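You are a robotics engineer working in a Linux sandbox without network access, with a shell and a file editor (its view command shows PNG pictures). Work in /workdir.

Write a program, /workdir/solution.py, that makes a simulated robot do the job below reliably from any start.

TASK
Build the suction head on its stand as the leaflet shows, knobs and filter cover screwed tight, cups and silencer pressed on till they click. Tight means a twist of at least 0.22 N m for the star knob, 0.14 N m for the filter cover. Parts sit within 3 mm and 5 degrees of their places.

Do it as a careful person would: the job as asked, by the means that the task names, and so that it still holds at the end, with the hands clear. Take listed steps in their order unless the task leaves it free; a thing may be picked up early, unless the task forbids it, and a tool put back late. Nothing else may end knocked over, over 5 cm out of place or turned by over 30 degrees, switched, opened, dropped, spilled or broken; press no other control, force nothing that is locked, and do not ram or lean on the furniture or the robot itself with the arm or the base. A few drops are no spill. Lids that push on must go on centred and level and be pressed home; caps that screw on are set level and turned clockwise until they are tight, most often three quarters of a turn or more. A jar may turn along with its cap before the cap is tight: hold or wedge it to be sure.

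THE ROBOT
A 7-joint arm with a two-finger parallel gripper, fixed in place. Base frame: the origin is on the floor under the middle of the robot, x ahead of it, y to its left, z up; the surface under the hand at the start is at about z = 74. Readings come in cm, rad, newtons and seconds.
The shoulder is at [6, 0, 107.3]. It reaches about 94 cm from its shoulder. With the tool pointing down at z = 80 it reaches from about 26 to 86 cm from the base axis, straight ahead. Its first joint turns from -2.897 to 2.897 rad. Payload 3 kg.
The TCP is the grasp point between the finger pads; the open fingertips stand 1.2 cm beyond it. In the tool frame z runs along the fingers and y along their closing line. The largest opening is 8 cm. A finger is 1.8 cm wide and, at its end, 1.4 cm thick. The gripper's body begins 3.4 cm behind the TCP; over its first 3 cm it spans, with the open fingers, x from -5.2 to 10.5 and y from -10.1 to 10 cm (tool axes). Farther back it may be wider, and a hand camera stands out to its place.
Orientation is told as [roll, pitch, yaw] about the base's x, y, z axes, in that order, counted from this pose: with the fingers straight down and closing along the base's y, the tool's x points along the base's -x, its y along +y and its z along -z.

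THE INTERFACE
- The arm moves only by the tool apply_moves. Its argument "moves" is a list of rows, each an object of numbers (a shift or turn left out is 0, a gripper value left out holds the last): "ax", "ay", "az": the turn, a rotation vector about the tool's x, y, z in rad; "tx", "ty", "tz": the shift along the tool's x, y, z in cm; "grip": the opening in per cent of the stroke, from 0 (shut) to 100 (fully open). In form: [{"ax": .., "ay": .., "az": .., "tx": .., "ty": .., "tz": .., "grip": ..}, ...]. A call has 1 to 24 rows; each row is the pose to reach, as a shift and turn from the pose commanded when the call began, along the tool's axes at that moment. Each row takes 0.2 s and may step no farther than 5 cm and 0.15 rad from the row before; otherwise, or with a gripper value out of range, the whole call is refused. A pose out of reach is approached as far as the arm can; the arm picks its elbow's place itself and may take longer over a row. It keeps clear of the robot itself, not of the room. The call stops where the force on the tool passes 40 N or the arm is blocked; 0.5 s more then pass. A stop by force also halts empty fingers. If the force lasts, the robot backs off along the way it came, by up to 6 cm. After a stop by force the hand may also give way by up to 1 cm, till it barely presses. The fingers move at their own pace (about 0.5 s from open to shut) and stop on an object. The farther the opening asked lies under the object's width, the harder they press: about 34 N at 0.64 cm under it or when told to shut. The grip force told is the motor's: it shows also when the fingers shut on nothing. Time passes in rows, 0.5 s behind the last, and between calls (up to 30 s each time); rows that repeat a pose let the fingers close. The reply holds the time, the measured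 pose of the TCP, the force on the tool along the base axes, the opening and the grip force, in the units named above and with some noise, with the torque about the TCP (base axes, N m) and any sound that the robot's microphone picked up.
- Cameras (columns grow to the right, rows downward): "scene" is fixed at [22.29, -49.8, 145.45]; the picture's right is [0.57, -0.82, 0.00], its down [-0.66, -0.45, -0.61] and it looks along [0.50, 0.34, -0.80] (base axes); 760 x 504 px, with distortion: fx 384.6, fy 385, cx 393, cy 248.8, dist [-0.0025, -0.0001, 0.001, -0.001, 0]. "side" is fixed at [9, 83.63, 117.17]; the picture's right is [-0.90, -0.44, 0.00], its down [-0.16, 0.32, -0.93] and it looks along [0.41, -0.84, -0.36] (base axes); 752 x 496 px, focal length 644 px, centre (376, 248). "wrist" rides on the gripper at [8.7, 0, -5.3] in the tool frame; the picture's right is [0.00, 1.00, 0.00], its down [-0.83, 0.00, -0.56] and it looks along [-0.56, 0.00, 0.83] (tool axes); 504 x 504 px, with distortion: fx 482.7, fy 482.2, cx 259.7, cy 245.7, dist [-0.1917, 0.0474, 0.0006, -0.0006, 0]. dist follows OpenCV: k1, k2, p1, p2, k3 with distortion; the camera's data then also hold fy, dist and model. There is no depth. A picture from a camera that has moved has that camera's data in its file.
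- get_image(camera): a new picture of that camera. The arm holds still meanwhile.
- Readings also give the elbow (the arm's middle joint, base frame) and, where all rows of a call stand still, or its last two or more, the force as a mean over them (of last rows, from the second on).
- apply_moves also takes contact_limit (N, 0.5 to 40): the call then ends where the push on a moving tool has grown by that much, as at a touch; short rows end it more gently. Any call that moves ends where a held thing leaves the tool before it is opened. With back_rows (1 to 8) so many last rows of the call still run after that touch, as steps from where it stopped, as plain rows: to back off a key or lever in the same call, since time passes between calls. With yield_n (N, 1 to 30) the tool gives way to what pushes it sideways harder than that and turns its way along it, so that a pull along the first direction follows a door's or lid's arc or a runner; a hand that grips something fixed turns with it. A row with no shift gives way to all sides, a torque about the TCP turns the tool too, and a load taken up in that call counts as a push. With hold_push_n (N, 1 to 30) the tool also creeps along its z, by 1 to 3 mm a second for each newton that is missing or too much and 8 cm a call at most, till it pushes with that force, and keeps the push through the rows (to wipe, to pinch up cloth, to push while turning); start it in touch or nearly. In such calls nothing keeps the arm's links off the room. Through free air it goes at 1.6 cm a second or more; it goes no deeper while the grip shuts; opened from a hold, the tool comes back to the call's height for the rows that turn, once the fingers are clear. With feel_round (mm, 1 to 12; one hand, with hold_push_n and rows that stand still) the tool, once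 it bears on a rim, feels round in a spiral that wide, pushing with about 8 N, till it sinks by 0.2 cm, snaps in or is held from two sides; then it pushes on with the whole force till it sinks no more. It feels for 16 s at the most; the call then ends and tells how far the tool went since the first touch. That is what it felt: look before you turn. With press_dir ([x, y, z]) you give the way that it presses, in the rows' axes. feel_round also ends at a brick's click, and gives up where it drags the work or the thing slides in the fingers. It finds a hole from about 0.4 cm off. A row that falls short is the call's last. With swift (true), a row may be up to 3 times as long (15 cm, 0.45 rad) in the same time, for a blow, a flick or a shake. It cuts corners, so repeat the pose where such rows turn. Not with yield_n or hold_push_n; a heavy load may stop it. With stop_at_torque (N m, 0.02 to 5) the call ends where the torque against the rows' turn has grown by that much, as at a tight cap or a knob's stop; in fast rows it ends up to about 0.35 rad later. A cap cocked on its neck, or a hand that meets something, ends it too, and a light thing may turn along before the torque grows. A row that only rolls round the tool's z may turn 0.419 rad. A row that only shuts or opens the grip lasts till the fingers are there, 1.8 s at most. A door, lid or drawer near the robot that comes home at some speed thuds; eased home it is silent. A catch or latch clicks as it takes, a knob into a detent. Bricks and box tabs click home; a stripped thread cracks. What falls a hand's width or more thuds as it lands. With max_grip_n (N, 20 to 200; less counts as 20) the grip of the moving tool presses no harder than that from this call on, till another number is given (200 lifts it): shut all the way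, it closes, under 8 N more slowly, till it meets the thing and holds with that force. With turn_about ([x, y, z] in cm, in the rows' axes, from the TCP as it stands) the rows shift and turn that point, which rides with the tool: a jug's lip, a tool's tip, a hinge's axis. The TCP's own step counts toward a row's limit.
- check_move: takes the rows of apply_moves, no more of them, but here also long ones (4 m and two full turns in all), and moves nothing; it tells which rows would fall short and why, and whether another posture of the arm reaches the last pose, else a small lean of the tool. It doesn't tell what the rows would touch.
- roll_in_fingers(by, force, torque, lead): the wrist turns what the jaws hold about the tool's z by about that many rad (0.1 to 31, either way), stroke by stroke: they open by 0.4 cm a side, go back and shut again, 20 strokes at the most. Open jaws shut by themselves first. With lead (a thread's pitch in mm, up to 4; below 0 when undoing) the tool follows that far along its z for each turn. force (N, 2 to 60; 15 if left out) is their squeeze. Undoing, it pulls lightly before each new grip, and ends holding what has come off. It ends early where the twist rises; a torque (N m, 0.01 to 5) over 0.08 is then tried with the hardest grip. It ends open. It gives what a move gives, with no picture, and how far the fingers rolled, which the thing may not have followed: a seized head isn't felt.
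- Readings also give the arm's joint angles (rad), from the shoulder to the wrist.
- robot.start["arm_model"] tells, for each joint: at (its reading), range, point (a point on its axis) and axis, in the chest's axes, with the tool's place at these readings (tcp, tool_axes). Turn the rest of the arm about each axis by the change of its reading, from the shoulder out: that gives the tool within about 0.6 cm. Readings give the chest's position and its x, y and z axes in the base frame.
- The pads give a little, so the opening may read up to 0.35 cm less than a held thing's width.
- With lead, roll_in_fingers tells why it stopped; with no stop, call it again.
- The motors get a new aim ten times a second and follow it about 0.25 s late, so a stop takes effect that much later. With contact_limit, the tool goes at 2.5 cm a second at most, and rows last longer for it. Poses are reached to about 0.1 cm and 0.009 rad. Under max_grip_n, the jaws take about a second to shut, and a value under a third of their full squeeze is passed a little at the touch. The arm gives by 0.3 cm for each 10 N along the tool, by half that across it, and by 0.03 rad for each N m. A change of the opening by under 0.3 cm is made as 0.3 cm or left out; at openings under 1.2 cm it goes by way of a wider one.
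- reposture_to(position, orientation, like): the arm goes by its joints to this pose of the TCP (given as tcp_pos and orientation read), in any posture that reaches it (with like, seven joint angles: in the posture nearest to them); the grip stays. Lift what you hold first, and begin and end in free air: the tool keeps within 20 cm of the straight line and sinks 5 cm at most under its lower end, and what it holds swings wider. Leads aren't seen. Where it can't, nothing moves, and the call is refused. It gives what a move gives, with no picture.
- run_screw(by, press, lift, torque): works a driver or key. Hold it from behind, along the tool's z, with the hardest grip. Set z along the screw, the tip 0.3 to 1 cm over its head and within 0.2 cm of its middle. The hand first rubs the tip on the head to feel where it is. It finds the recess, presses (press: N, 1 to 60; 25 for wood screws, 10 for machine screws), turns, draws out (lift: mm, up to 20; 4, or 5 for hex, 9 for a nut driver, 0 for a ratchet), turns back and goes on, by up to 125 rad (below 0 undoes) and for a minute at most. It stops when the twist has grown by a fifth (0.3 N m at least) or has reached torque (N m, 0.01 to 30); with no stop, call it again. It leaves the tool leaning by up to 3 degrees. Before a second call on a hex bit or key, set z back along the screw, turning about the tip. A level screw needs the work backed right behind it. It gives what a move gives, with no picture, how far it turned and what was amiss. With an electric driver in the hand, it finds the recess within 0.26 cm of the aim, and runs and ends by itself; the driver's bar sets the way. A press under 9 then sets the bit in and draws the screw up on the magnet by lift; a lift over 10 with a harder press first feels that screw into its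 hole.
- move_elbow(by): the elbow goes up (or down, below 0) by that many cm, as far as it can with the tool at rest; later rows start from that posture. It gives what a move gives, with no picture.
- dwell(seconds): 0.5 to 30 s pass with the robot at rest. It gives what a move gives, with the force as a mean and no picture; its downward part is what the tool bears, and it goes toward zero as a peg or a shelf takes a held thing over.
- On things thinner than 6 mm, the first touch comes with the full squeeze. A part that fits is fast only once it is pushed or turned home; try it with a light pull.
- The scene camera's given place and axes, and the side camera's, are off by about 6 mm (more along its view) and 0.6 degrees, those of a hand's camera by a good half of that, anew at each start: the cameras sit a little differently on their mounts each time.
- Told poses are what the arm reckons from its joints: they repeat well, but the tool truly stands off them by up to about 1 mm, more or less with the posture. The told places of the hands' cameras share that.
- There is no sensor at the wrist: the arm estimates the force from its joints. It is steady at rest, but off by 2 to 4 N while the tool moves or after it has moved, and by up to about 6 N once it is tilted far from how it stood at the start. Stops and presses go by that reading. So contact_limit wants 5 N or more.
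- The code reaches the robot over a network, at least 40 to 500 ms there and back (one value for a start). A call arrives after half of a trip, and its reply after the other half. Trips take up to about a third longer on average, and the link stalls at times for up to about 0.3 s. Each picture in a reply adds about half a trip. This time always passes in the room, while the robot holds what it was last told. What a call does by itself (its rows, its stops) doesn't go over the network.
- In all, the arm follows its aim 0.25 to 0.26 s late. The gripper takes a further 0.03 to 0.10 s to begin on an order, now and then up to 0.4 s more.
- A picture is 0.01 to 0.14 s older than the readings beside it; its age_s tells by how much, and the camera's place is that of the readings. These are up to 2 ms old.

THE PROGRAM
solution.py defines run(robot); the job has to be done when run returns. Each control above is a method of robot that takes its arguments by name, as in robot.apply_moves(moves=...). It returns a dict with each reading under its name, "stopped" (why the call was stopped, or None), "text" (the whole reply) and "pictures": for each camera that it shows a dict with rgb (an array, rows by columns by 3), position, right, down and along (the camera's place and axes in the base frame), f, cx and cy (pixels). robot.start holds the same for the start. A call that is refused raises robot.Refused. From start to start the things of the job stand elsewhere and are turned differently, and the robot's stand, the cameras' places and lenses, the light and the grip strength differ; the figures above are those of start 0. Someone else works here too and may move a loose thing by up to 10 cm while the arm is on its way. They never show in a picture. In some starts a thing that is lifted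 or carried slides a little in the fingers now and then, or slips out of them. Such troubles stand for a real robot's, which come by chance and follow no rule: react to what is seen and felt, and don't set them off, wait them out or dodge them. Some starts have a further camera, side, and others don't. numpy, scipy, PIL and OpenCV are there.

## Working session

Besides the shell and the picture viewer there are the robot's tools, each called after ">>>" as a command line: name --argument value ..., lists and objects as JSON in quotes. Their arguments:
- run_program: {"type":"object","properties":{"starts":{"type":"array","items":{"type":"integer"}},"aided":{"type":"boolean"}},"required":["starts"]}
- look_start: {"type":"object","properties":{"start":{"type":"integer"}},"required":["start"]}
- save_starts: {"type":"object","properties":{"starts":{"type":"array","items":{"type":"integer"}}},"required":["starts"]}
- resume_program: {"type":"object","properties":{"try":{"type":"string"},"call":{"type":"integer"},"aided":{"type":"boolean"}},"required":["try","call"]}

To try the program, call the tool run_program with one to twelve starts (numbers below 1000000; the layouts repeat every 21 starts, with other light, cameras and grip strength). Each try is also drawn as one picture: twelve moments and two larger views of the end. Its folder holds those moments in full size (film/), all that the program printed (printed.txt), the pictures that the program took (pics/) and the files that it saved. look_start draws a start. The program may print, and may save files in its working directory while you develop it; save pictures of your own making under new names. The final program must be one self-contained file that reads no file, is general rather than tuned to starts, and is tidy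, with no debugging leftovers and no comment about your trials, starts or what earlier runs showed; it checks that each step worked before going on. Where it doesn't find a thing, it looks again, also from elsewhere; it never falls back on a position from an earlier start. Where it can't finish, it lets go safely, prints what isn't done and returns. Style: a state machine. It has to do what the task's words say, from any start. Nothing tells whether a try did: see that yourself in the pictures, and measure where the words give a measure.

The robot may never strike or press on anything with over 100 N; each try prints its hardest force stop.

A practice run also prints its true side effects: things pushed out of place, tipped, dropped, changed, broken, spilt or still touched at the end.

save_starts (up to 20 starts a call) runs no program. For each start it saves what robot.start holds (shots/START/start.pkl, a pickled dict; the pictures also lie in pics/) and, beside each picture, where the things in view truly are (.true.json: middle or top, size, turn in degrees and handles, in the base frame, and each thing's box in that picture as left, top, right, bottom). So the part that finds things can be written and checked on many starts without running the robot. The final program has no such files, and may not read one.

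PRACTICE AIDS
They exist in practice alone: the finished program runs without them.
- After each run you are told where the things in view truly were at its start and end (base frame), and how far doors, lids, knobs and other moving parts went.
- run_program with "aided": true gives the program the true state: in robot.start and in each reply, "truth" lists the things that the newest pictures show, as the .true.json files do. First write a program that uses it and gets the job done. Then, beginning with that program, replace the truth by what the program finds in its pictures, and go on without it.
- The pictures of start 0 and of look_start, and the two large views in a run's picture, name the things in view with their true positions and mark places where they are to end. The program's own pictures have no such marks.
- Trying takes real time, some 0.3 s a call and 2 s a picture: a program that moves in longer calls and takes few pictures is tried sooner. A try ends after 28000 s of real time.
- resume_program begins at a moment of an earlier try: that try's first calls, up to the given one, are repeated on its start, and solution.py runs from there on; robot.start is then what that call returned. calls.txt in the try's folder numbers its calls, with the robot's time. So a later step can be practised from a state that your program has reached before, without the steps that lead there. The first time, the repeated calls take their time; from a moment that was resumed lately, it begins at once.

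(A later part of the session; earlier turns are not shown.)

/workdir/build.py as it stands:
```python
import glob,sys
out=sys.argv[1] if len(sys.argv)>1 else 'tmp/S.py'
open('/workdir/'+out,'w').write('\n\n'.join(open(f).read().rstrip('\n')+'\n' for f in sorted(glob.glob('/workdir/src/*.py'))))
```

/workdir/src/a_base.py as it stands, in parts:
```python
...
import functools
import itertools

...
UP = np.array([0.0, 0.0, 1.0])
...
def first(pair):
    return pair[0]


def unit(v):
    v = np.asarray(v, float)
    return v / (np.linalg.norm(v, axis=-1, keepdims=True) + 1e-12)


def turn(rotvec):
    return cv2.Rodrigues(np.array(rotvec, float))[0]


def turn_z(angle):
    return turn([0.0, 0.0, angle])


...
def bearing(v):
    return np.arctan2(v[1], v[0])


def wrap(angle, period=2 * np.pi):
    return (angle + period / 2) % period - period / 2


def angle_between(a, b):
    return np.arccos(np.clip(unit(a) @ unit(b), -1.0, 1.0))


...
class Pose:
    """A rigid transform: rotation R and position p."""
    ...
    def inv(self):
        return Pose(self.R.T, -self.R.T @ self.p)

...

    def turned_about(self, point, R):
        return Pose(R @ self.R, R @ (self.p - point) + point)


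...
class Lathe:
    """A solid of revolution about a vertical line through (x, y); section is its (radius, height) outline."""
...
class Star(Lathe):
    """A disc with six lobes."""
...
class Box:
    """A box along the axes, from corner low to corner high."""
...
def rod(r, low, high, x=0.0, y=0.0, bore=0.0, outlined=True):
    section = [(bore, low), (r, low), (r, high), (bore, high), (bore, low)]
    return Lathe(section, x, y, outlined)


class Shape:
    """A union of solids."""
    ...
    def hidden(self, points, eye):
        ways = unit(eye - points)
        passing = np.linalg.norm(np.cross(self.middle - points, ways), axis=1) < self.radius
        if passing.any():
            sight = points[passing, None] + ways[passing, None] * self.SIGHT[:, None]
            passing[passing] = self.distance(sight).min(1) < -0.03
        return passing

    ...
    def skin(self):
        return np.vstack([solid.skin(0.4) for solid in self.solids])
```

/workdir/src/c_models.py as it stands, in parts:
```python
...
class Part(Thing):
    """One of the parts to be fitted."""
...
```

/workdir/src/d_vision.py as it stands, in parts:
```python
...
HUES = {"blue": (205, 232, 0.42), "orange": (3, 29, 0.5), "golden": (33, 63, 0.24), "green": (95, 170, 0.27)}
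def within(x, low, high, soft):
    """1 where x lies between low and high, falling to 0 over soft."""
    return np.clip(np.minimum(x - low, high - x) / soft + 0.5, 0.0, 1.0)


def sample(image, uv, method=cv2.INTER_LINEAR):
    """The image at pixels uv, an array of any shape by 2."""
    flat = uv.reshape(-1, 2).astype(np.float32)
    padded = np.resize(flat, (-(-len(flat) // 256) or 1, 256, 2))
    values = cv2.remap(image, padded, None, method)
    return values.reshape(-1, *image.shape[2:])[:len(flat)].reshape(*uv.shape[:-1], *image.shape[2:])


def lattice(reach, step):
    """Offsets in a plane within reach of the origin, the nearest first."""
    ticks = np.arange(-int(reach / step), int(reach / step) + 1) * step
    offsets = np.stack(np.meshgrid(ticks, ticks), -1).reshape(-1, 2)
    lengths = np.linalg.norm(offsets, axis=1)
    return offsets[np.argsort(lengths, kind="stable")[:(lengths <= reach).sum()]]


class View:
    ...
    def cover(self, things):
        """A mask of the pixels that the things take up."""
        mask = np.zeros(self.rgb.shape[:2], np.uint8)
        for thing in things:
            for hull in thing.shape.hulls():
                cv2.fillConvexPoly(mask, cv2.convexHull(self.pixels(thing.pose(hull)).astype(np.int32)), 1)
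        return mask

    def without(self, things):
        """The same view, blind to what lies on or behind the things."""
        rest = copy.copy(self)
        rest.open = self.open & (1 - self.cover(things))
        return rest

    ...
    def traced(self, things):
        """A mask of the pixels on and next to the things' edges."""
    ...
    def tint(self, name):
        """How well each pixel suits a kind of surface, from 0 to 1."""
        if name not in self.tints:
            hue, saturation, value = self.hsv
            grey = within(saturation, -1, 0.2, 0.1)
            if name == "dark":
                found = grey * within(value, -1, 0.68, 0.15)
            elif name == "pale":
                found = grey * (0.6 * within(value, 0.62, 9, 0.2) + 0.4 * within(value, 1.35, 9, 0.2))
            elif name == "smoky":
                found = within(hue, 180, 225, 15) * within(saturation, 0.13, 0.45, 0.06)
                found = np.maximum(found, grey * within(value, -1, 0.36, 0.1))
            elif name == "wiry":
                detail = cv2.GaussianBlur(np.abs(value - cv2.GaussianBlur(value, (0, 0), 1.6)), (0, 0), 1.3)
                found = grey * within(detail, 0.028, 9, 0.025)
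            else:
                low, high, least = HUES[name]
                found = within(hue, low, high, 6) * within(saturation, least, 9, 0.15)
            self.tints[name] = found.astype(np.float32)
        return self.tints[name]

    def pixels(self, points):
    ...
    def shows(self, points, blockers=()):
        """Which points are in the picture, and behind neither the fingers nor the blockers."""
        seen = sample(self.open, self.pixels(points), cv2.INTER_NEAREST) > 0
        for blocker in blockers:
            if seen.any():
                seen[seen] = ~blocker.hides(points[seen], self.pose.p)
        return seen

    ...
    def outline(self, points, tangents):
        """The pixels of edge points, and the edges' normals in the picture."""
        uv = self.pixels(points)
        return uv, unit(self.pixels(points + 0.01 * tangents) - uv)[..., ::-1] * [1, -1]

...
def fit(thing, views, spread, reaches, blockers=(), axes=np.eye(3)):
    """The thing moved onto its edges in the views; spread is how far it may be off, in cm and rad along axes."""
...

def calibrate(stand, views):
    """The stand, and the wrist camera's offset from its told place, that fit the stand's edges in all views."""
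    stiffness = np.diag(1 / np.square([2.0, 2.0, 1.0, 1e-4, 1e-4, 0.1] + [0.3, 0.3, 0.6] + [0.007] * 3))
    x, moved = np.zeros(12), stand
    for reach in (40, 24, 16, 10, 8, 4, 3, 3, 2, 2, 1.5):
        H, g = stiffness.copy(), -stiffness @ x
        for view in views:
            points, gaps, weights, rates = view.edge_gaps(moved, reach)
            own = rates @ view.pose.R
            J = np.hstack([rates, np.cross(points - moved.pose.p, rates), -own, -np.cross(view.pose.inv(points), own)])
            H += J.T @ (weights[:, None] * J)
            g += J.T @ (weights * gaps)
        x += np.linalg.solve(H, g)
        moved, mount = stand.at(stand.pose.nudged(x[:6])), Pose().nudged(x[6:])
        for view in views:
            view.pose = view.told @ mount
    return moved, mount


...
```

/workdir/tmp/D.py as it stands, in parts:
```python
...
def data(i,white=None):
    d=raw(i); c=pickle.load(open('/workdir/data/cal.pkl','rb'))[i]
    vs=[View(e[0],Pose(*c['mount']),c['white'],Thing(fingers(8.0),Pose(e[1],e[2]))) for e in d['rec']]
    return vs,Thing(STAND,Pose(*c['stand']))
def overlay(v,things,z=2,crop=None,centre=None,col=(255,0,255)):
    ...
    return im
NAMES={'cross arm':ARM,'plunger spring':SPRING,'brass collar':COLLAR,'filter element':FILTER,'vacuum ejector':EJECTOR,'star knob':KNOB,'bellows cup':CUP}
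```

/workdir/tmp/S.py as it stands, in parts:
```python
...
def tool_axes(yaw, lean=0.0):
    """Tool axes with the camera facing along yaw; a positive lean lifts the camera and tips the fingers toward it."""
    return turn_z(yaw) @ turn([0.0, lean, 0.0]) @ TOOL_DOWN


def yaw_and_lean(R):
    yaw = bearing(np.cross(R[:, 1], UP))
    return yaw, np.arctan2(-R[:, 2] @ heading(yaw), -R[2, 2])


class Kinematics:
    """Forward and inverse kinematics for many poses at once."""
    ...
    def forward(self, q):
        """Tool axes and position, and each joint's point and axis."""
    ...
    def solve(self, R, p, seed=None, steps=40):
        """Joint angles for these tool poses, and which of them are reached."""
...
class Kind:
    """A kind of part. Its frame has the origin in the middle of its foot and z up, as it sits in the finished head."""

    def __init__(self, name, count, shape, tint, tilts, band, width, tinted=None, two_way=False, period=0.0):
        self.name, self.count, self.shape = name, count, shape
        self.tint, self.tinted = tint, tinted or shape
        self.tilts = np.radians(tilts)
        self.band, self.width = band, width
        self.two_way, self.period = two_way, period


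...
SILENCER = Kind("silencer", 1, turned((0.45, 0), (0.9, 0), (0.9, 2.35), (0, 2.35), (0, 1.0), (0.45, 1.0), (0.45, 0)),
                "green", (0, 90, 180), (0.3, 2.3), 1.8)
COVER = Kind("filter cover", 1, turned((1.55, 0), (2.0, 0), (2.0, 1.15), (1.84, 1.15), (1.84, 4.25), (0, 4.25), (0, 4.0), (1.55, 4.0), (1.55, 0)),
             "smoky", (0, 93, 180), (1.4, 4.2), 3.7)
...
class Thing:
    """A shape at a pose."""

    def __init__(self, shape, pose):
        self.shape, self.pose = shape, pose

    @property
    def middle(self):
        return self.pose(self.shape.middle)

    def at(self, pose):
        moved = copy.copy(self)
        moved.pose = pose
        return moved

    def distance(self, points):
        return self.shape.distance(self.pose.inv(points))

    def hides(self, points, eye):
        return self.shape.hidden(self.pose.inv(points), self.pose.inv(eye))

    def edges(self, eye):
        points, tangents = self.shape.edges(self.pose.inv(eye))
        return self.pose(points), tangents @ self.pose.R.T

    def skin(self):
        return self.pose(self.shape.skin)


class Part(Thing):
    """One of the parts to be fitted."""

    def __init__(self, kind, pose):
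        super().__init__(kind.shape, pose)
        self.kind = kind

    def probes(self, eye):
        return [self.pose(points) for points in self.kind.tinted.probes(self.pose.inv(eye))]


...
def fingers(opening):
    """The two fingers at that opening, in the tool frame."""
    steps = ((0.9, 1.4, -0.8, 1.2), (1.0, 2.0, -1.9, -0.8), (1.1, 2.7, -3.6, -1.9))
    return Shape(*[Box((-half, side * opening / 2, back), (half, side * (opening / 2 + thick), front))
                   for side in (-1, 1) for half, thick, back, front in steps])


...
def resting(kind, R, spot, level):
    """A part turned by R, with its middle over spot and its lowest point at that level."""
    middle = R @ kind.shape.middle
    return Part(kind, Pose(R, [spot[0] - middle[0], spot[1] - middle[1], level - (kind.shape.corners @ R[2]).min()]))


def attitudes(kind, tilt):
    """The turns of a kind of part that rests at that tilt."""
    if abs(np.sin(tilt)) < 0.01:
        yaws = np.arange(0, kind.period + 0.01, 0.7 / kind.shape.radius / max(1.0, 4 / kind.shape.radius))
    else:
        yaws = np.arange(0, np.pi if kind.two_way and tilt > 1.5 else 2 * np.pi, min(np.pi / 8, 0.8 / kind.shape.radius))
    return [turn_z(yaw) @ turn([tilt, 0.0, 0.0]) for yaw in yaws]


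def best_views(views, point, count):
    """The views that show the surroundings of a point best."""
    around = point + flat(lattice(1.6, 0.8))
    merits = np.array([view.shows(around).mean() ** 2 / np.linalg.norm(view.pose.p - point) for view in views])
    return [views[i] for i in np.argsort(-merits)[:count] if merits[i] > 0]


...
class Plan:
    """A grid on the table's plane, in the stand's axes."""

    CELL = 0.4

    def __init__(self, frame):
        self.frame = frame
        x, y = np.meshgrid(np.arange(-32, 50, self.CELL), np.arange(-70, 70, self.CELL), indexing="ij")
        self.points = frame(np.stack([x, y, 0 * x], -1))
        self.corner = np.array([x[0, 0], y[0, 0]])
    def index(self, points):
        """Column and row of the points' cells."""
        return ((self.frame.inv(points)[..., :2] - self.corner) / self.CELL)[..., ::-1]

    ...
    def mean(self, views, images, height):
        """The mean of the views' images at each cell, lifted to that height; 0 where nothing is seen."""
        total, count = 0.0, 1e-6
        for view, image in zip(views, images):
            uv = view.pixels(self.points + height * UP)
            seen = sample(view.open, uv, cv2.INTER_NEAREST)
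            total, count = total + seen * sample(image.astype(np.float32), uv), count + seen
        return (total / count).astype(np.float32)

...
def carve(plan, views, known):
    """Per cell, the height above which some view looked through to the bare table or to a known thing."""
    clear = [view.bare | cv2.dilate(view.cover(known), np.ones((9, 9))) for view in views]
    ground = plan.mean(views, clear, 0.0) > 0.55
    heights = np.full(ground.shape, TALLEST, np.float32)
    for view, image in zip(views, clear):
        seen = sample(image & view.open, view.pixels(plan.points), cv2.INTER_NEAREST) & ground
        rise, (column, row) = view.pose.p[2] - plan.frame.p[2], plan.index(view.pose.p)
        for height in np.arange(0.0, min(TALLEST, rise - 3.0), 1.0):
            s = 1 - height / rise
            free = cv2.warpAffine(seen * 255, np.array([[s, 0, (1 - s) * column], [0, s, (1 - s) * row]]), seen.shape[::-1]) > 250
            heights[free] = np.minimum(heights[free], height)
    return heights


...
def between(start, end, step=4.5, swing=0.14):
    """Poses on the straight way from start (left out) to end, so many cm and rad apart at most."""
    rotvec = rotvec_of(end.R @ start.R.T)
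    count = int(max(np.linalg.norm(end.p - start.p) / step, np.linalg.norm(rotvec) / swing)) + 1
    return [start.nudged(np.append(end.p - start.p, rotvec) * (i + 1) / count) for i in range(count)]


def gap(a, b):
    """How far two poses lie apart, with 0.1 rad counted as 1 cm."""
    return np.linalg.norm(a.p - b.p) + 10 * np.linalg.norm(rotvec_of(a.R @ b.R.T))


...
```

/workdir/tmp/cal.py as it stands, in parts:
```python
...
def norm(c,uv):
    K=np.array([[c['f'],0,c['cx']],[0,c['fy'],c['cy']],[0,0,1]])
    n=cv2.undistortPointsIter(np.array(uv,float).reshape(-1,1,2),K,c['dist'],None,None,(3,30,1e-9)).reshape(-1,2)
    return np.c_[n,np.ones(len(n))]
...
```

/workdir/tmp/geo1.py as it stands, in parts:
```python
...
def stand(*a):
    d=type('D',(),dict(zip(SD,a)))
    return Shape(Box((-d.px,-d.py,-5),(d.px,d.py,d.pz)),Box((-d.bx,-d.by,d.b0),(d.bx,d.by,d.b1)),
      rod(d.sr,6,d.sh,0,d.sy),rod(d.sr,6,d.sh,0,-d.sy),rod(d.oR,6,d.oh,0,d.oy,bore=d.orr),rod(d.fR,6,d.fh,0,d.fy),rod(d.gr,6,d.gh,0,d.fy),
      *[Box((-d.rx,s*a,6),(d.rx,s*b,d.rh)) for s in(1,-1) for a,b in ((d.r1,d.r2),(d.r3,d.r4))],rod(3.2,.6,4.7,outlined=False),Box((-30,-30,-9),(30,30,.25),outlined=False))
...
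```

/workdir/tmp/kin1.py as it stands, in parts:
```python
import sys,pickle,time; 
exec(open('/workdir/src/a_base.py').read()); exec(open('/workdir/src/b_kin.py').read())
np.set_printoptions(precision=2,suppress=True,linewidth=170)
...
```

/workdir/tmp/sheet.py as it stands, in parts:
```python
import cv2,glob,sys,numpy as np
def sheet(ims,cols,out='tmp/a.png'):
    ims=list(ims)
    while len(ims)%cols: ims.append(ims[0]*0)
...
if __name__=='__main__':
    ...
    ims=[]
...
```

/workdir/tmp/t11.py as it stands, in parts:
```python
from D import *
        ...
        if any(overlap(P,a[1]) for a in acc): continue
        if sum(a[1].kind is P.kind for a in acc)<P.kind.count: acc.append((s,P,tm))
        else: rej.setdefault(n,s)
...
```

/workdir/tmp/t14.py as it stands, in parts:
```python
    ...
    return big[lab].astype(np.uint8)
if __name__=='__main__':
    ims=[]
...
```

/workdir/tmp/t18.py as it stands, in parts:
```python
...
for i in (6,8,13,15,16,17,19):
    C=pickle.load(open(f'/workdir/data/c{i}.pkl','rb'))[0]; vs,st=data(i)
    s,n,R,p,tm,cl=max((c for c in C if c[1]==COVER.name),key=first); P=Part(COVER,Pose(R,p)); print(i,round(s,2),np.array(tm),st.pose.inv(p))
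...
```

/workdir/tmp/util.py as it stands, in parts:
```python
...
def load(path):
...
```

View /workdir/tmp/a.png

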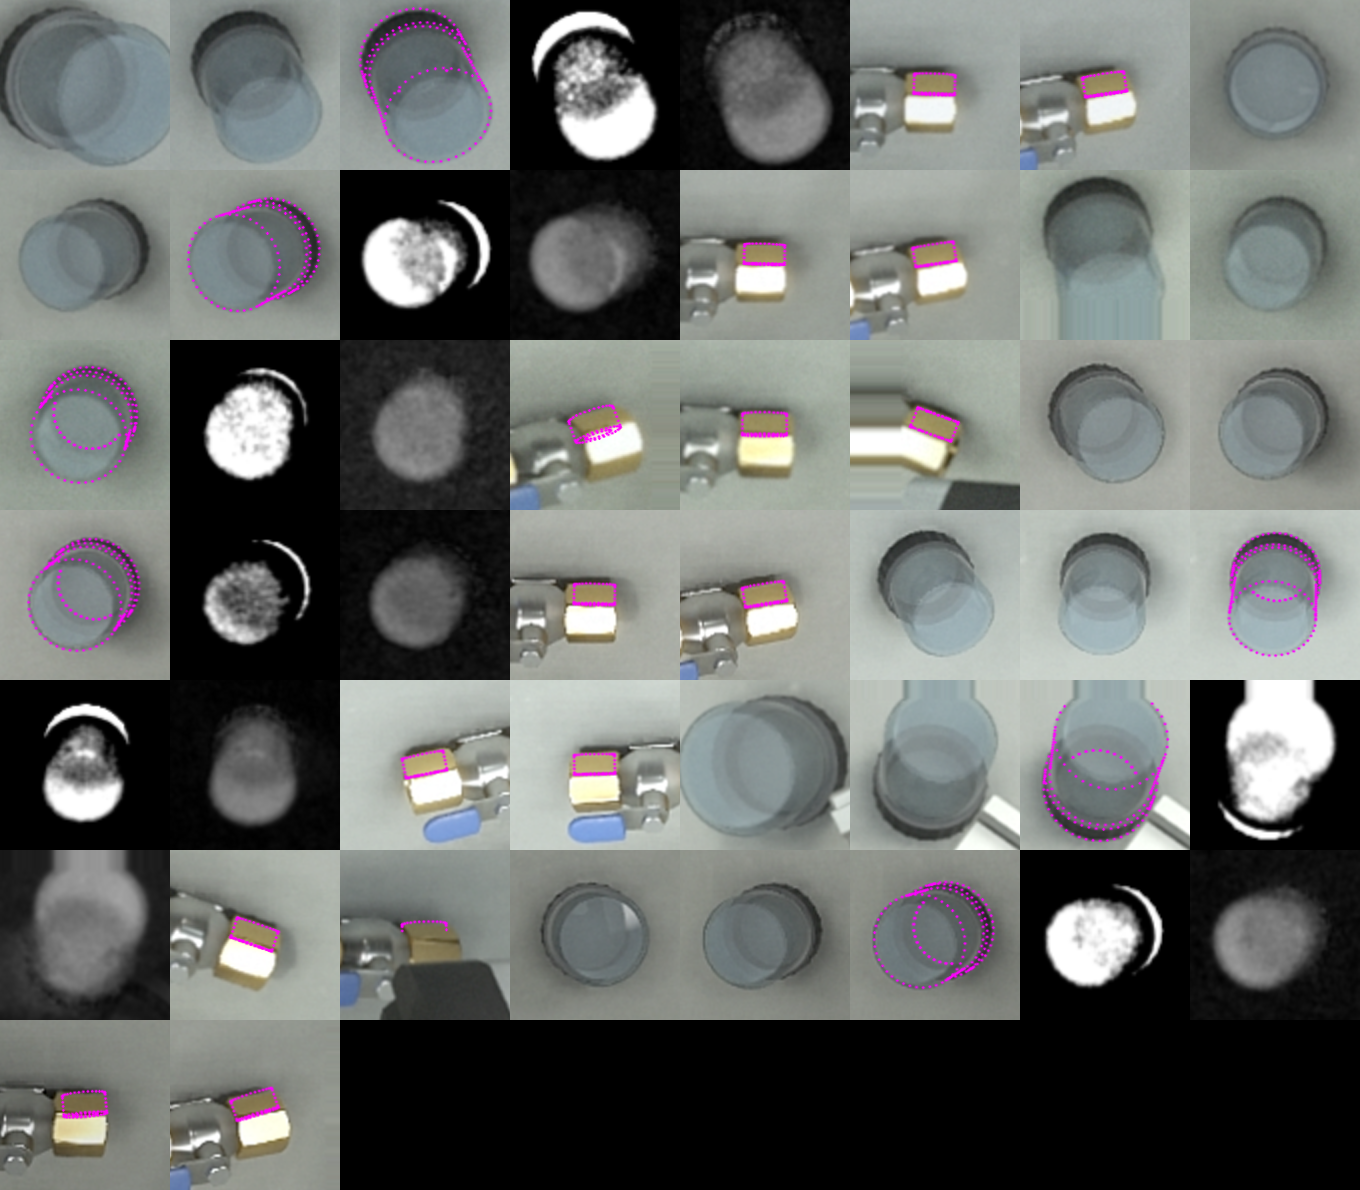

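```bash
cd /workdir/tmp; cat > t19.py <<'E'
from D import *
ims=[]
for i in range(1,22):
    C=pickle.load(open(f'/workdir/data/c{i}.pkl','rb'))[0]; vs,st=data(i)
    c=[c for c in C if c[1]==SILENCER.name]
    if not c: continue
    s,n,R,p,tm,cl=max(c,key=first); P=Part(SILENCER,Pose(R,p))
    for v in best_views(vs,P.middle,4):
        v2=copy.copy(v); v2.rgb=np.clip(v.rgb*1.5,0,255)
        im=overlay(v2,[],3,125,P.middle); cv2.putText(im,'%d'%i,(2,12),0,.4,(0,0,255)); ims.append(im)
sheet(ims,12,'/workdir/tmp/a.png')
E
python3 t19.py; ls ../runs | head -50
```

```text
003_start0
004_start0
005_start0
006_start0
007_start0
008_start0
009_start0
010_start0
011_start0
012_start1
012_start2
012_start3
012_start4
013_start10
013_start11
013_start12
013_start13
013_start14
013_start15
013_start16
013_start5
013_start6
013_start7
013_start8
013_start9
014_start17
014_start18
014_start19
014_start20
014_start21
```

View /workdir/tmp/a.png

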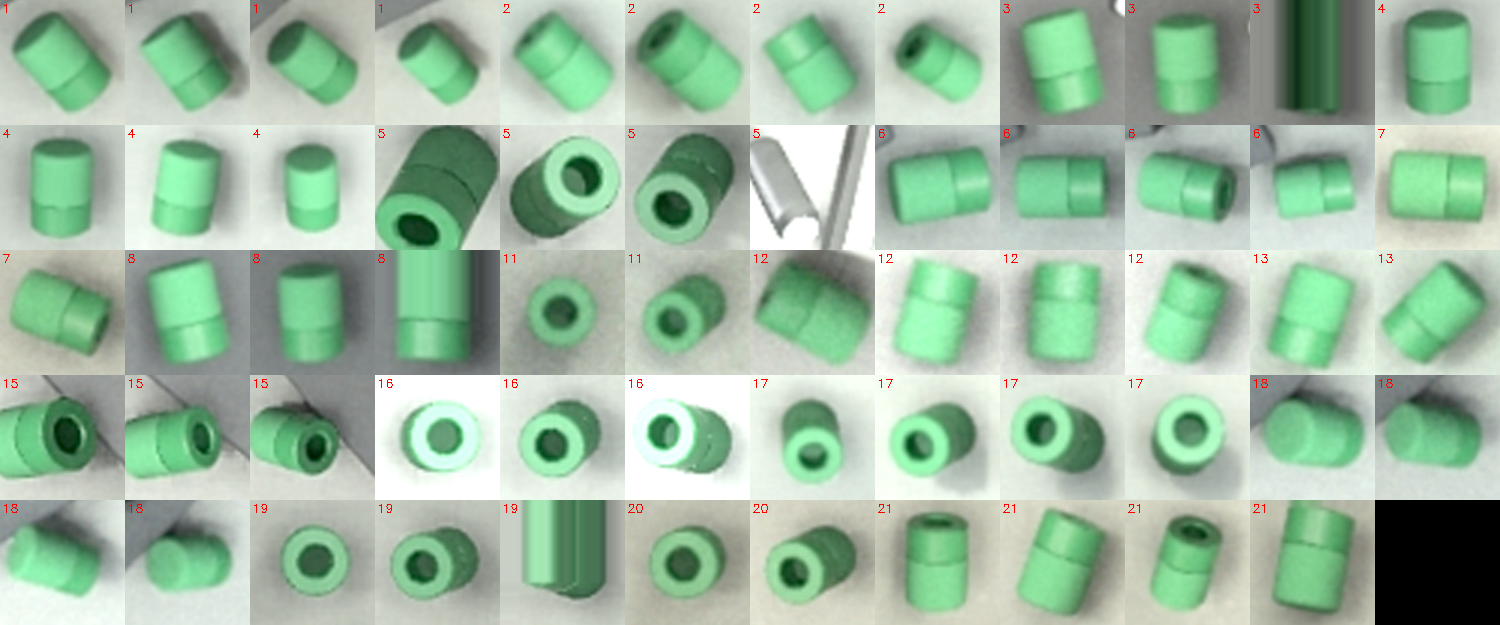

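```bash
cd /workdir; python3 - <<'E'
p='src/a_base.py'; s=open(p).read()
s=s.replace("solid.skin(0.4) for solid","solid.skin(max(0.4, self.radius / 30)) for solid")
s=s.replace('''    def turned_about(self''','''    def back(self, distance):
        return self.shifted(-distance * self.axis)

    def turned_about(self''')
open(p,'w').write(s)
p='src/d_vision.py'; s=open(p).read()
s=s.replace("within(saturation, 0.13, 0.45, 0.06)","within(saturation, 0.075, 0.45, 0.05)")
s=s.replace("within(value, -1, 0.36, 0.1))","within(value, -1, 0.42, 0.1))")
s=s.replace('''def calibrate(stand, views):
    """The stand, and the wrist camera's offset from its told place, that fit the stand's edges in all views."""
    stiffness = np.diag(1 / np.square([2.0, 2.0, 1.0, 1e-4''','''def calibrate(stand, views, height_spread):
    """The stand, and the wrist camera's offset from its told place, that fit the stand's edges in all views."""
    stiffness = np.diag(1 / np.square([2.0, 2.0, height_spread, 1e-4''')
open(p,'w').write(s)
E
cat > src/c_models.py <<'E'
# ---------------------------------------------------------------- the things of the job

TABLE_HEIGHT = 74.0
TALLEST = 30.0
STUDS = (-9.5, 9.5)
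PLUNGERS = (-6.5, 6.5)
PORT, SPIGOT = -3.5, 2.5
BEAM_TOP = 7.0
BOARD_TOP = 1.0

STAND = Shape(
    Box((-5.5, -7.0, 0.0), (5.5, 7.0, BOARD_TOP)),
    rod(2.6, 0.9, 4.0, outlined=False),
    rod(3.2, 3.7, 4.6, outlined=False),
    *[rod(0.62, 0.9, 1.55, x, y, outlined=False) for x in (-4.2, 4.2) for y in (-5.7, 5.7)],
    Box((-2.4, -12.2, 4.5), (2.4, 12.2, BEAM_TOP)),
    *[Box((-2.4, y + side * 1.72, 6.6), (2.4, y + side * 2.3, 7.67)) for y in STUDS for side in (-1, 1)],
    *[rod(0.4, 6.6, 9.32, 0.0, y) for y in STUDS],
    rod(1.2, 6.6, 8.67, 0.0, PORT, bore=0.78),
    rod(1.5, 6.6, 7.79, 0.0, SPIGOT),
    rod(0.5, 7.4, 9.1, 0.0, SPIGOT))
TRAYS = (
    Shape(Box((-12.65, -10.0, 0.0), (12.65, 10.0, BOARD_TOP)),
          *[rod(r, 0.9, 1.7, x, y) for x in (-9.5, -3.15, 3.2, 9.55) for y, r in ((6.6, 0.32), (-0.3, 0.47), (-6.7, 0.47))]),
    Shape(Box((-10.65, -6.5, 0.0), (10.65, 6.5, BOARD_TOP)), rod(1.15, 0.9, 2.0, 7.55, 3.35, bore=0.75),
          *[rod(0.4, 0.9, 1.7, x, y) for x, y in ((7.6, -3.5), (0.1, 3.3), (-7.45, 3.3), (-7.45, -3.55))]))
LEAFLET = Shape(Box((0.0, -21.15, 0.0), (0.1, 21.15, 30.9)))
LEAFLET_LEAN = turn([0.0, np.pi / 6, 0.0])


@dataclass(eq=False)
class Kind:
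    """A kind of part. Its frame has the origin in the middle of its foot and z up, as it sits in the finished head."""

    name: str
    shape: Shape
    tint: str
    tilts: tuple                # degrees from upright at which it rests on a table
    band: tuple                 # the heights between which the pads may take it
    hold: float                 # the best height for the TCP
    width: float
    give: float = 0.45          # how much narrower it may read in the grip
    tinted: Shape = None        # the portion that has the tint, if not all of it
    posts: tuple = (0.0,)       # the places along x at which it can be taken
    period: float = 0.0         # the turn after which it looks the same; 0 if it is round
    two_way: bool = False       # either end may point up
    propped: tuple = ()         # tilts at which it can lean on a board's edge


def turned(*section):
    return Shape(Lathe(section))


BAR = Box((-8.2, -1.5, 0.0), (8.2, 1.5, 1.0))
PLUNGER = [(0, 0.9), (0.95, 0.9), (0.95, 1.55), (0.5, 1.55), (0.5, 5.2), (0.38, 5.2), (0.38, 6.15), (0, 6.15)]
EJECTOR = Kind("ejector", turned((0, 0), (0.7, 0), (0.7, 1.55), (1.1, 1.55), (1.1, 3.35), (0.4, 3.35), (0.4, 4.17), (0, 4.17)),
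               "golden", (0, 90), (1.55, 3.35), 3.15, 2.2)
FILTER = Kind("filter element", Shape(rod(1.0, 0, 3.0, bore=0.55)), "pale", (0, 90), (0.0, 3.0), 2.2, 2.0, two_way=True)
SILENCER = Kind("silencer", turned((0.45, 0), (0.86, 0), (0.86, 0.85), (0.9, 0.85), (0.9, 2.35), (0, 2.35), (0, 1.0), (0.45, 1.0), (0.45, 0)),
                "green", (0, 90, 180), (0.0, 2.35), 1.9, 1.8)
COVER = Kind("filter cover", turned((1.55, 0), (2.0, 0), (2.0, 1.15), (1.84, 1.15), (1.84, 4.25), (0, 4.25), (0, 4.0), (1.55, 4.0), (1.55, 0)),
             "smoky", (0, 93, 180), (1.2, 4.25), 3.4, 3.9, give=0.6)
ARM = Kind("cross arm", Shape(BAR, rod(0.5, 1.0, 1.01), *[Lathe(PLUNGER, x) for x in PLUNGERS]),
           "blue", (0, 100), (1.8, 5.2), 4.3, 1.0, tinted=Shape(BAR), posts=PLUNGERS, period=np.pi)
KNOB = Kind("star knob", Shape(rod(0.88, 0, 1.6), Star([(0, 1.6), (1.63, 1.6), (1.63, 2.45), (0, 2.45)])),
            "dark", (0, 65, 180), (1.6, 2.45), 2.6, 3.55, give=0.85, period=np.pi / 3)
SPRING = Kind("spring", turned((0.6, 0), *[(0.73, h) for h in np.linspace(0, 2.6, 17)], (0.6, 2.6), (0.6, 0)),
              "wiry", (0, 90), (0.0, 2.6), 2.1, 1.5, tinted=Shape(rod(0.8, 0, 2.6)), two_way=True)
COLLAR = Kind("collar", Shape(rod(1.07, 0, 1.0, bore=0.6)), "golden", (0, 90), (0.0, 1.0), 1.35, 2.15, two_way=True, propped=(45,))
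CUP = Kind("cup", turned((0, 0), (0.8, 0), (0.8, 1.0), (1.79, 1.5), (1.05, 2.0), (2.0, 2.68), (0.3, 2.68), (0.3, 2.3), (0, 2.3)),
           "orange", (0, 60, 180), (1.3, 2.7), 2.5, 4.0, give=2.0)
KINDS = (ARM, CUP, SILENCER, EJECTOR, COLLAR, COVER, KNOB, FILTER, SPRING)


class Thing:
    """A shape at a pose."""

    def __init__(self, shape, pose):
        self.shape, self.pose = shape, pose

    @property
    def middle(self):
        return self.pose(self.shape.middle)

    def at(self, pose):
        moved = copy.copy(self)
        moved.pose = pose
        return moved

    def shifted(self, shift):
        return self.at(self.pose.shifted(shift))

    def placed(self, frame):
        """This thing, given in a frame, in the frame's surroundings."""
        return self.at(frame @ self.pose)

    def distance(self, points):
        return self.shape.distance(self.pose.inv(points))

    def hides(self, points, eye):
        return self.shape.hidden(self.pose.inv(points), self.pose.inv(eye))

    def edges(self, eye):
        points, tangents = self.shape.edges(self.pose.inv(eye))
        return self.pose(points), tangents @ self.pose.R.T

    def skin(self):
        return self.pose(self.shape.skin)

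    def off_board(self, points):
        """How far points lie outside the board that this tray or stand has for a foot, as seen from above."""
        return (np.abs(self.pose.inv(points)) - self.shape.solids[0].half)[..., :2].max(-1)


class Part(Thing):
    """One of the parts to be fitted."""

    def __init__(self, kind, pose):
        super().__init__(kind.shape, pose)
        self.kind = kind

    @property
    def tilt(self):
        tilt = angle_between(self.pose.axis, UP)
        return min(tilt, np.pi - tilt) if self.kind.two_way else tilt

    def flipped(self):
        return self.at(self.pose @ Pose().turned_about(self.shape.middle, turn([np.pi, 0.0, 0.0])))

    def probes(self, eye):
        return [self.pose(points) for points in (self.kind.tinted or self.shape).probes(self.pose.inv(eye))]


@dataclass(eq=False)
class Seat:
    """The place of a part on the stand, or on the part in another seat."""

    kind: Kind
    carrier: object             # the seat of the part that carries it, or None for the stand
    x: float
    y: float
    entry: float                # the height of its foot where it begins to go on,
    rest: float                 # where it rests when let go,
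    home: float                 # and where it ends
    twist: float = 0.0          # N m that it has to be screwed to
    clicks: bool = False
    part: Part = None
    done: bool = False


def seats_in_order():
    """The leaflet's steps."""
    ejector = Seat(EJECTOR, None, 0.0, PORT, 8.67, 7.05, 7.05)
    arms = [Seat(ARM, None, 0.0, y, 9.32, BEAM_TOP, BEAM_TOP) for y in STUDS]
    plungers = list(itertools.product(arms, PLUNGERS))
    return [ejector,
            Seat(FILTER, None, 0.0, SPIGOT, 9.1, 7.8, 7.8),
            Seat(COVER, None, 0.0, SPIGOT, 10.8, 7.43, BEAM_TOP, twist=0.14),
            Seat(SILENCER, ejector, 0.0, 0.0, 4.17, 3.6, 3.35, clicks=True),
            *arms,
            *[Seat(KNOB, None, 0.0, y, 9.32, 8.92, 8.0, twist=0.22) for y in STUDS],
            *[Seat(SPRING, arm, x, 0.0, 6.15, 1.57, 1.57) for arm, x in plungers],
            *[Seat(COLLAR, arm, x, 0.0, 6.15, 4.2, 4.2) for arm, x in plungers],
            *[Seat(CUP, arm, x, 0.0, 6.15, 5.45, 5.2, clicks=True) for arm, x in plungers]]


# ---------------------------------------------------------------- the hand

FULL_OPENING = 8.0
FINGERTIP = 1.2
LENS = np.array([8.7, 0.0, -5.3])
SIGHT_LINE = unit([-0.56, 0.0, 0.83])
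HAND_BODY = Shape(
    Box((-2.4, -10.4, -7.0), (2.4, 10.4, -3.1)),
    Box((-3.4, -10.6, -16.0), (3.4, 10.6, -5.5)),
    Box((-4.8, -4.8, -21.0), (4.8, 4.8, -9.8)),
    Box((-5.5, -2.0, -9.0), (0.0, 2.0, -4.2)),
    Box((7.2, -1.9, -8.8), (11.3, 1.9, -4.6)),
    Box((0.0, -1.0, -11.0), (8.0, 1.0, -6.6)))


@functools.lru_cache(200)
def fingers(opening):
    """The two fingers at that opening, in the tool frame."""
    steps = ((0.9, 1.4, -0.8, FINGERTIP), (1.0, 2.0, -1.9, -0.8), (1.1, 2.7, -3.6, -1.9))
    return Shape(*[Box((-half, side * opening / 2, back), (half, side * (opening / 2 + thick), front))
                   for side in (-1, 1) for half, thick, back, front in steps])
E
sed -i 's/^import itertools$/import itertools\nfrom dataclasses import dataclass/' src/a_base.py
cat > src/d_vision2.py <<'E'
# ---------------------------------------------------------------- recognising parts

def flat(offsets):
    return np.pad(offsets, ((0, 0), (0, 1)))


def evidence(part, views, shifts=np.zeros((1, 3)), blockers=()):
    """For the part at each of shifts: how well its edges show, and how much of its tint lies inside and outside it."""
    total, weights = np.zeros((3, len(shifts))), 0.0
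    for view in views:
        points, tangents = part.edges(view.pose.p)
        few = slice(None, None, len(points) // 100 + 1)
        points, tangents, (inner, outer) = points[few], tangents[few], part.probes(view.pose.p)
        seen = view.shows(np.vstack([points, inner, outer]), blockers)
        on_edge, inside, outside = np.split(seen, [len(points), len(points) + len(inner)])
        if on_edge.mean() > 0.15 and inside.any() and outside.any():
            slide = (view.pixels(part.middle + shifts) - view.pixels(part.middle))[:, None]
            uv, normals = view.outline(points[on_edge], tangents[on_edge])
            tint, weight = view.tint(part.kind.tint), on_edge.mean() ** 2
            total += weight * np.array([view.agreement(uv + slide, normals).mean(1),
                                        sample(tint, view.pixels(inner[inside]) + slide).mean(1),
                                        sample(tint, view.pixels(outer[outside]) + slide).mean(1)])
            weights += weight
    return total / (weights + 0.03)


def likeness(part, views, shifts=np.zeros((1, 3)), blockers=()):
    """How much the views look like the part at each of shifts, from 0 to 1."""
    edges, inside, outside = evidence(part, views, shifts, blockers)
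    return np.sqrt(np.maximum(edges, 0) * np.maximum(inside - 0.6 * outside, 0))


def slid(part, views, shifts, blockers=()):
    """The part at the best of shifts: (likeness, part)."""
    scores = likeness(part, views, shifts, blockers)
    return scores.max(), part.shifted(shifts[scores.argmax()])


def right_way_round(part, views, blockers=()):
    """The silencer's ends differ only by a bore and a fine step: the way round that explains more of the edges."""
    def support(option):
        total = 0.0
        for view in views:
            points, tangents = option.edges(view.pose.p)
            seen = view.shows(points, blockers)
            total += (view.agreement(*view.outline(points[seen], tangents[seen])) - 0.3).sum()
        return total

    return max(part, part.flipped(), key=support) if part.kind is SILENCER else part


def polished(part, views, blockers=(), reaches=(4, 3, 3, 2)):
    """A loose part fitted to the views, at the height at which it rests: (likeness, part)."""
    if abs(part.pose.axis[2]) > 0.99:
        spread = [0.3, 0.3, 0.01, 1e-4, 1e-4, 0.15 if part.kind.period else 1e-4]
    else:
        spread = [0.3, 0.3, 0.05 + 0.1 * bool(part.kind.propped), 0.05, 0.05, 0.15]
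    options = [part, fit(part, views, spread, reaches, blockers)]
    score, part = max(((likeness(option, views, blockers=blockers)[0] + 0.03 * (option is not part), option)
                       for option in options), key=first)
    return score, right_way_round(part, views, blockers)


def resting(kind, R, spot, level):
    """A part turned by R, with its middle over spot and its lowest point at that level."""
    middle = R @ kind.shape.middle
    return Part(kind, Pose(R, [spot[0] - middle[0], spot[1] - middle[1], level - (kind.shape.corners @ R[2]).min()]))


def attitudes(kind, tilt):
    """The turns of a kind of part that rests at that tilt."""
    if tilt % 180 == 0:
        yaws = np.arange(0, kind.period + 0.01, min(0.18, 0.7 / kind.shape.radius))
    else:
        yaws = np.arange(0, np.pi if kind.two_way and tilt == 90 else 2 * np.pi, min(np.pi / 10, 0.8 / kind.shape.radius))
    return [turn_z(yaw) @ turn([np.radians(tilt), 0.0, 0.0]) for yaw in yaws]


def best_views(views, point, count):
    """The views that show the surroundings of a point best."""
    around = point + flat(lattice(1.6, 0.8))
    merits = np.array([view.shows(around).mean() ** 2 / np.linalg.norm(view.pose.p - point) for view in views])
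    return [views[i] for i in np.argsort(-merits)[:count] if merits[i] > 0]


def match(kind, views, spot, levels, reach=1.3):
    """The part of that kind near spot, resting at one of levels, that the views show best: (likeness, part)."""
    shifts, nudges = flat(lattice(reach, 0.22)), flat(lattice(0.25, 0.08))
    best = (-1.0, None)
    for tilt in kind.tilts + kind.propped:
        tried = [slid(resting(kind, R, spot, level), views, shifts) for R in attitudes(kind, tilt) for level in levels]
        handicap = 0.25 if tilt in kind.propped and len(levels) < 2 else 0.03 * bool(tilt)
        for _, part in sorted(tried, key=first, reverse=True)[:2]:
            score, part = polished(slid(part, views, nudges)[1], views)
            best = max(best, (score - handicap, part), key=first)
        if best[0] > 0.8:
            break
    return best


def overlap(a, b):
    return min(a.distance(b.middle), b.distance(a.middle), np.linalg.norm(a.middle - b.middle) - 0.9) < 0.3


# ---------------------------------------------------------------- the bench

class Plan:
    """A grid on the table's plane, in the stand's axes."""

    CELL = 0.4

    def __init__(self, frame):
        self.frame = frame
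        x, y = np.meshgrid(np.arange(-32, 50, self.CELL), np.arange(-70, 70, self.CELL), indexing="ij")
        self.points = frame(np.stack([x, y, 0 * x], -1))
        self.corner = np.array([x[0, 0], y[0, 0]])

    def index(self, points):
        """Column and row of the points' cells."""
        return ((self.frame.inv(points)[..., :2] - self.corner) / self.CELL)[..., ::-1]

    def peak(self, cells):
        return self.points.reshape(-1, 3)[cells.argmax()]

    def mean(self, views, images, height):
        """The mean of the views' images at each cell, lifted to that height; 0 where nothing is seen."""
        total, count = 0.0, 1e-6
        for view, image in zip(views, images):
            uv = view.pixels(self.points + height * UP)
            seen = sample(view.open, uv, cv2.INTER_NEAREST)
            total, count = total + seen * sample(image.astype(np.float32), uv), count + seen
        return (total / count).astype(np.float32)

    def disc(self, radius):
        size = 2 * int(radius / self.CELL + 0.5) + 1
        return cv2.getStructuringElement(cv2.MORPH_ELLIPSE, (size, size))

    def search(self, cells, yaws, pattern, allowed=1):
        """Where a pattern, given as weights over x and y, answers best to the cells: (score, pose)."""
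        offsets = np.moveaxis(np.mgrid[-62:63, -62:63], 0, -1) * self.CELL
        best = (-np.inf, None)
        for yaw in yaws:
            kernel = pattern(*np.moveaxis(offsets @ turn_z(yaw)[:2, :2], -1, 0))
            scores = cv2.filter2D(cells, -1, kernel, borderType=cv2.BORDER_CONSTANT) * allowed
            best = max(best, (scores.max(), Pose(self.frame.R @ turn_z(yaw), self.peak(scores))), key=first)
        return best


def share(mask):
    return mask / mask.sum()


def find_table(plan, views):
    """The cells of the table's top: from the stand outward, up to the first row or column that is hardly bare."""
    bare = plan.mean(views, [view.bare for view in views], 0.0)
    column, row = plan.index(plan.frame.p).astype(int)

    def span(profile, middle):
        ends = np.concatenate([[0], np.flatnonzero(profile < 0.15), [len(profile)]])
        return slice(ends[ends < middle - 30].max() + 1, ends[ends > middle + 30].min())

    rows = span(bare[:, column - 130:column + 130].mean(1), row)
    table = np.zeros(bare.shape, np.uint8)
    table[rows, span(bare[rows].mean(0), column)] = 1
    return table


def find_leaflet(plan, views, table):
    """The leaflet, found by its foot: a long edge with plain table before it and print behind it."""
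    def pattern(x, y):
        wide = np.abs(y) < LEAFLET.solids[0].half[1]
        return share(wide & (np.abs(x) < 0.3)) + share(wide & (x > 1) & (x < 12)) - 2 * share(wide & (x < -0.8) & (x > -3))

    busy = plan.mean(views, [view.busy for view in views], 0.0)
    _, foot = plan.search(busy, np.arange(-0.6, 0.6, 0.015), pattern, cv2.erode(table, plan.disc(6.0), borderValue=0))
    return fit(Thing(LEAFLET, foot @ Pose(LEAFLET_LEAN)), views, [1, 2, 0.02, 1e-4, 1e-4, 0.03], (25, 12, 6, 3))


def find_tray(shape, plan, views, dark):
    """The tray of that shape, or None."""
    def pattern(x, y):
        outside = np.maximum(np.abs(x) - shape.solids[0].half[0], np.abs(y) - shape.solids[0].half[1])
        return share((outside < 0) & (outside > -2.5)) - share((outside > 0.2) & (outside < 1.8))

    def agreement(tray):
        return sum(view.agreement(*view.outline(*tray.edges(view.pose.p))).mean() for view in near)

    score, pose = plan.search(dark, np.arange(0, np.pi, 0.05), pattern)
    if score < 0.4:
        return None
    near = best_views(views, pose.p, 5)
    board = fit(Thing(Shape(shape.solids[0]), pose), near, [1, 1, 0.01, 1e-4, 1e-4, 0.1], (10, 5, 3, 2))
    return max((Thing(shape, board.pose @ Pose(turn_z(yaw))) for yaw in (0.0, np.pi)), key=agreement)


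def carve(plan, views, known):
    """Per cell, the height above which some view looked through to the bare table or to a known thing."""
    clear = [view.bare | cv2.dilate(view.cover(known), np.ones((11, 11))) for view in views]
    ground = plan.mean(views, clear, 0.0) > 0.55
    heights = np.full(ground.shape, TALLEST, np.float32)
    for view, image in zip(views, clear):
        seen = sample(image & view.open, view.pixels(plan.points), cv2.INTER_NEAREST) & ground
        rise, (column, row) = view.pose.p[2] - plan.frame.p[2], plan.index(view.pose.p)
        for height in np.arange(0.0, min(TALLEST, rise - 3.0), 1.0):
            s = 1 - height / rise
            shrink = np.array([[s, 0, (1 - s) * column], [0, s, (1 - s) * row]])
            free = cv2.warpAffine(seen * 255, shrink, seen.shape[::-1]) > 250
            heights[free] = np.minimum(heights[free], height)
    return heights


class Bench:
    """What is known of the table and of everything on it."""

    def __init__(self, stand, views, seats):
        self.stand, self.seats = stand, seats
        self.level = stand.pose.p[2]
        self.plan = Plan(stand.pose)
        self.table = find_table(self.plan, views)
        self.leaflet = find_leaflet(self.plan, views, self.table)
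        self.trays, self.loose, self.clutter = [], [], np.zeros((0, 3))

    @property
    def boards(self):
        return [self.stand] + self.trays

    @property
    def fitted(self):
        return [seat.part for seat in self.seats if seat.part]

    def carrier(self, seat):
        if seat.carrier is None:
            return self.stand
        return seat.carrier.part or self.seated(seat.carrier, seat.carrier.home)

    def seated(self, seat, height):
        """A seat's part with its foot at that height."""
        return Part(seat.kind, self.carrier(seat).pose @ Pose(p=[seat.x, seat.y, height]))

    def finished_head(self):
        return [seat.part or self.seated(seat, seat.home) for seat in self.seats]

    def levels(self, spot):
        """The heights at which a part near spot may rest."""
        off = min(board.off_board(spot) for board in self.boards)
        return [self.level + rise for rise, near in ((0.0, off > -1.5), (BOARD_TOP, off < 1.7)) if near]

    def room(self, parts=None):
        """The room with these loose parts in it, or with all."""
        things = [*self.boards, self.leaflet, *self.fitted, *(self.loose if parts is None else parts)]
        cloud = np.vstack([self.clutter] + [thing.skin() for thing in things])
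        on_boards = np.min([board.off_board(cloud) for board in self.boards], axis=0) < 0.01
        return Room(self.level, self.boards, cloud[~on_boards | (cloud[:, 2] > self.level + BOARD_TOP + 0.1)])

    def study(self, views):
        """Finds the trays, the parts that are still to be fitted, and whatever else stands on the table."""
        views = [view.without([self.leaflet]) for view in views]
        head = [Thing(Shape(*STAND.solids[1:]), self.stand.pose)] + self.fitted
        around = [view.without(head) for view in views]
        dark = self.plan.mean(around, [view.tint("dark") for view in around], BOARD_TOP) * self.table
        self.trays = [tray for tray in (find_tray(shape, self.plan, around, dark) for shape in TRAYS) if tray]
        self.loose = self.find_parts(around)
        self.clutter = self.find_clutter(views)

    def find_parts(self, views):
        wanted = [seat.kind for seat in self.seats if not seat.part]
        unexplained, found = [1 - view.traced(self.boards) for view in views], []
        for kind in filter(wanted.count, KINDS):
            scored = self.candidates(kind, wanted.count(kind), views, unexplained)
            sure = [part for score, part in scored[:wanted.count(kind)] if score > 0.65]
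            unexplained = [mask & (1 - cv2.dilate(view.cover(sure), np.ones((7, 7)))) for view, mask in zip(views, unexplained)]
            found += scored
        parts = []
        for score, part in sorted(found, key=first, reverse=True):
            if score > LEAST_LIKENESS and part.kind in wanted and not any(overlap(part, other) for other in parts):
                wanted.remove(part.kind)
                parts.append(part)
        return parts

    def candidates(self, kind, count, views, unexplained):
        """Scored parts of a kind, the best first, wherever its tint shows in the views."""
        plan, disc = self.plan, self.plan.disc(min(kind.shape.radius, 2.0) - 0.3)
        images = [view.tint(kind.tint) * (1.0 if kind.tint in HUES else view.busy * mask) for view, mask in zip(views, unexplained)]
        clues = plan.mean(views, images, 1.0 + 0.3 * kind.shape.middle[2]) * cv2.erode(self.table, plan.disc(0.8))
        clues = cv2.GaussianBlur(cv2.filter2D(clues, -1, share(disc)), (0, 0), 1.0)
        found, good_clues = [], []
        while len(found) < count + 10 and clues.max() > (0.5 * good_clues[count - 1] if len(good_clues) >= count else 0.04):
            clue, spot = clues.max(), plan.peak(clues)
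            if kind is ARM:
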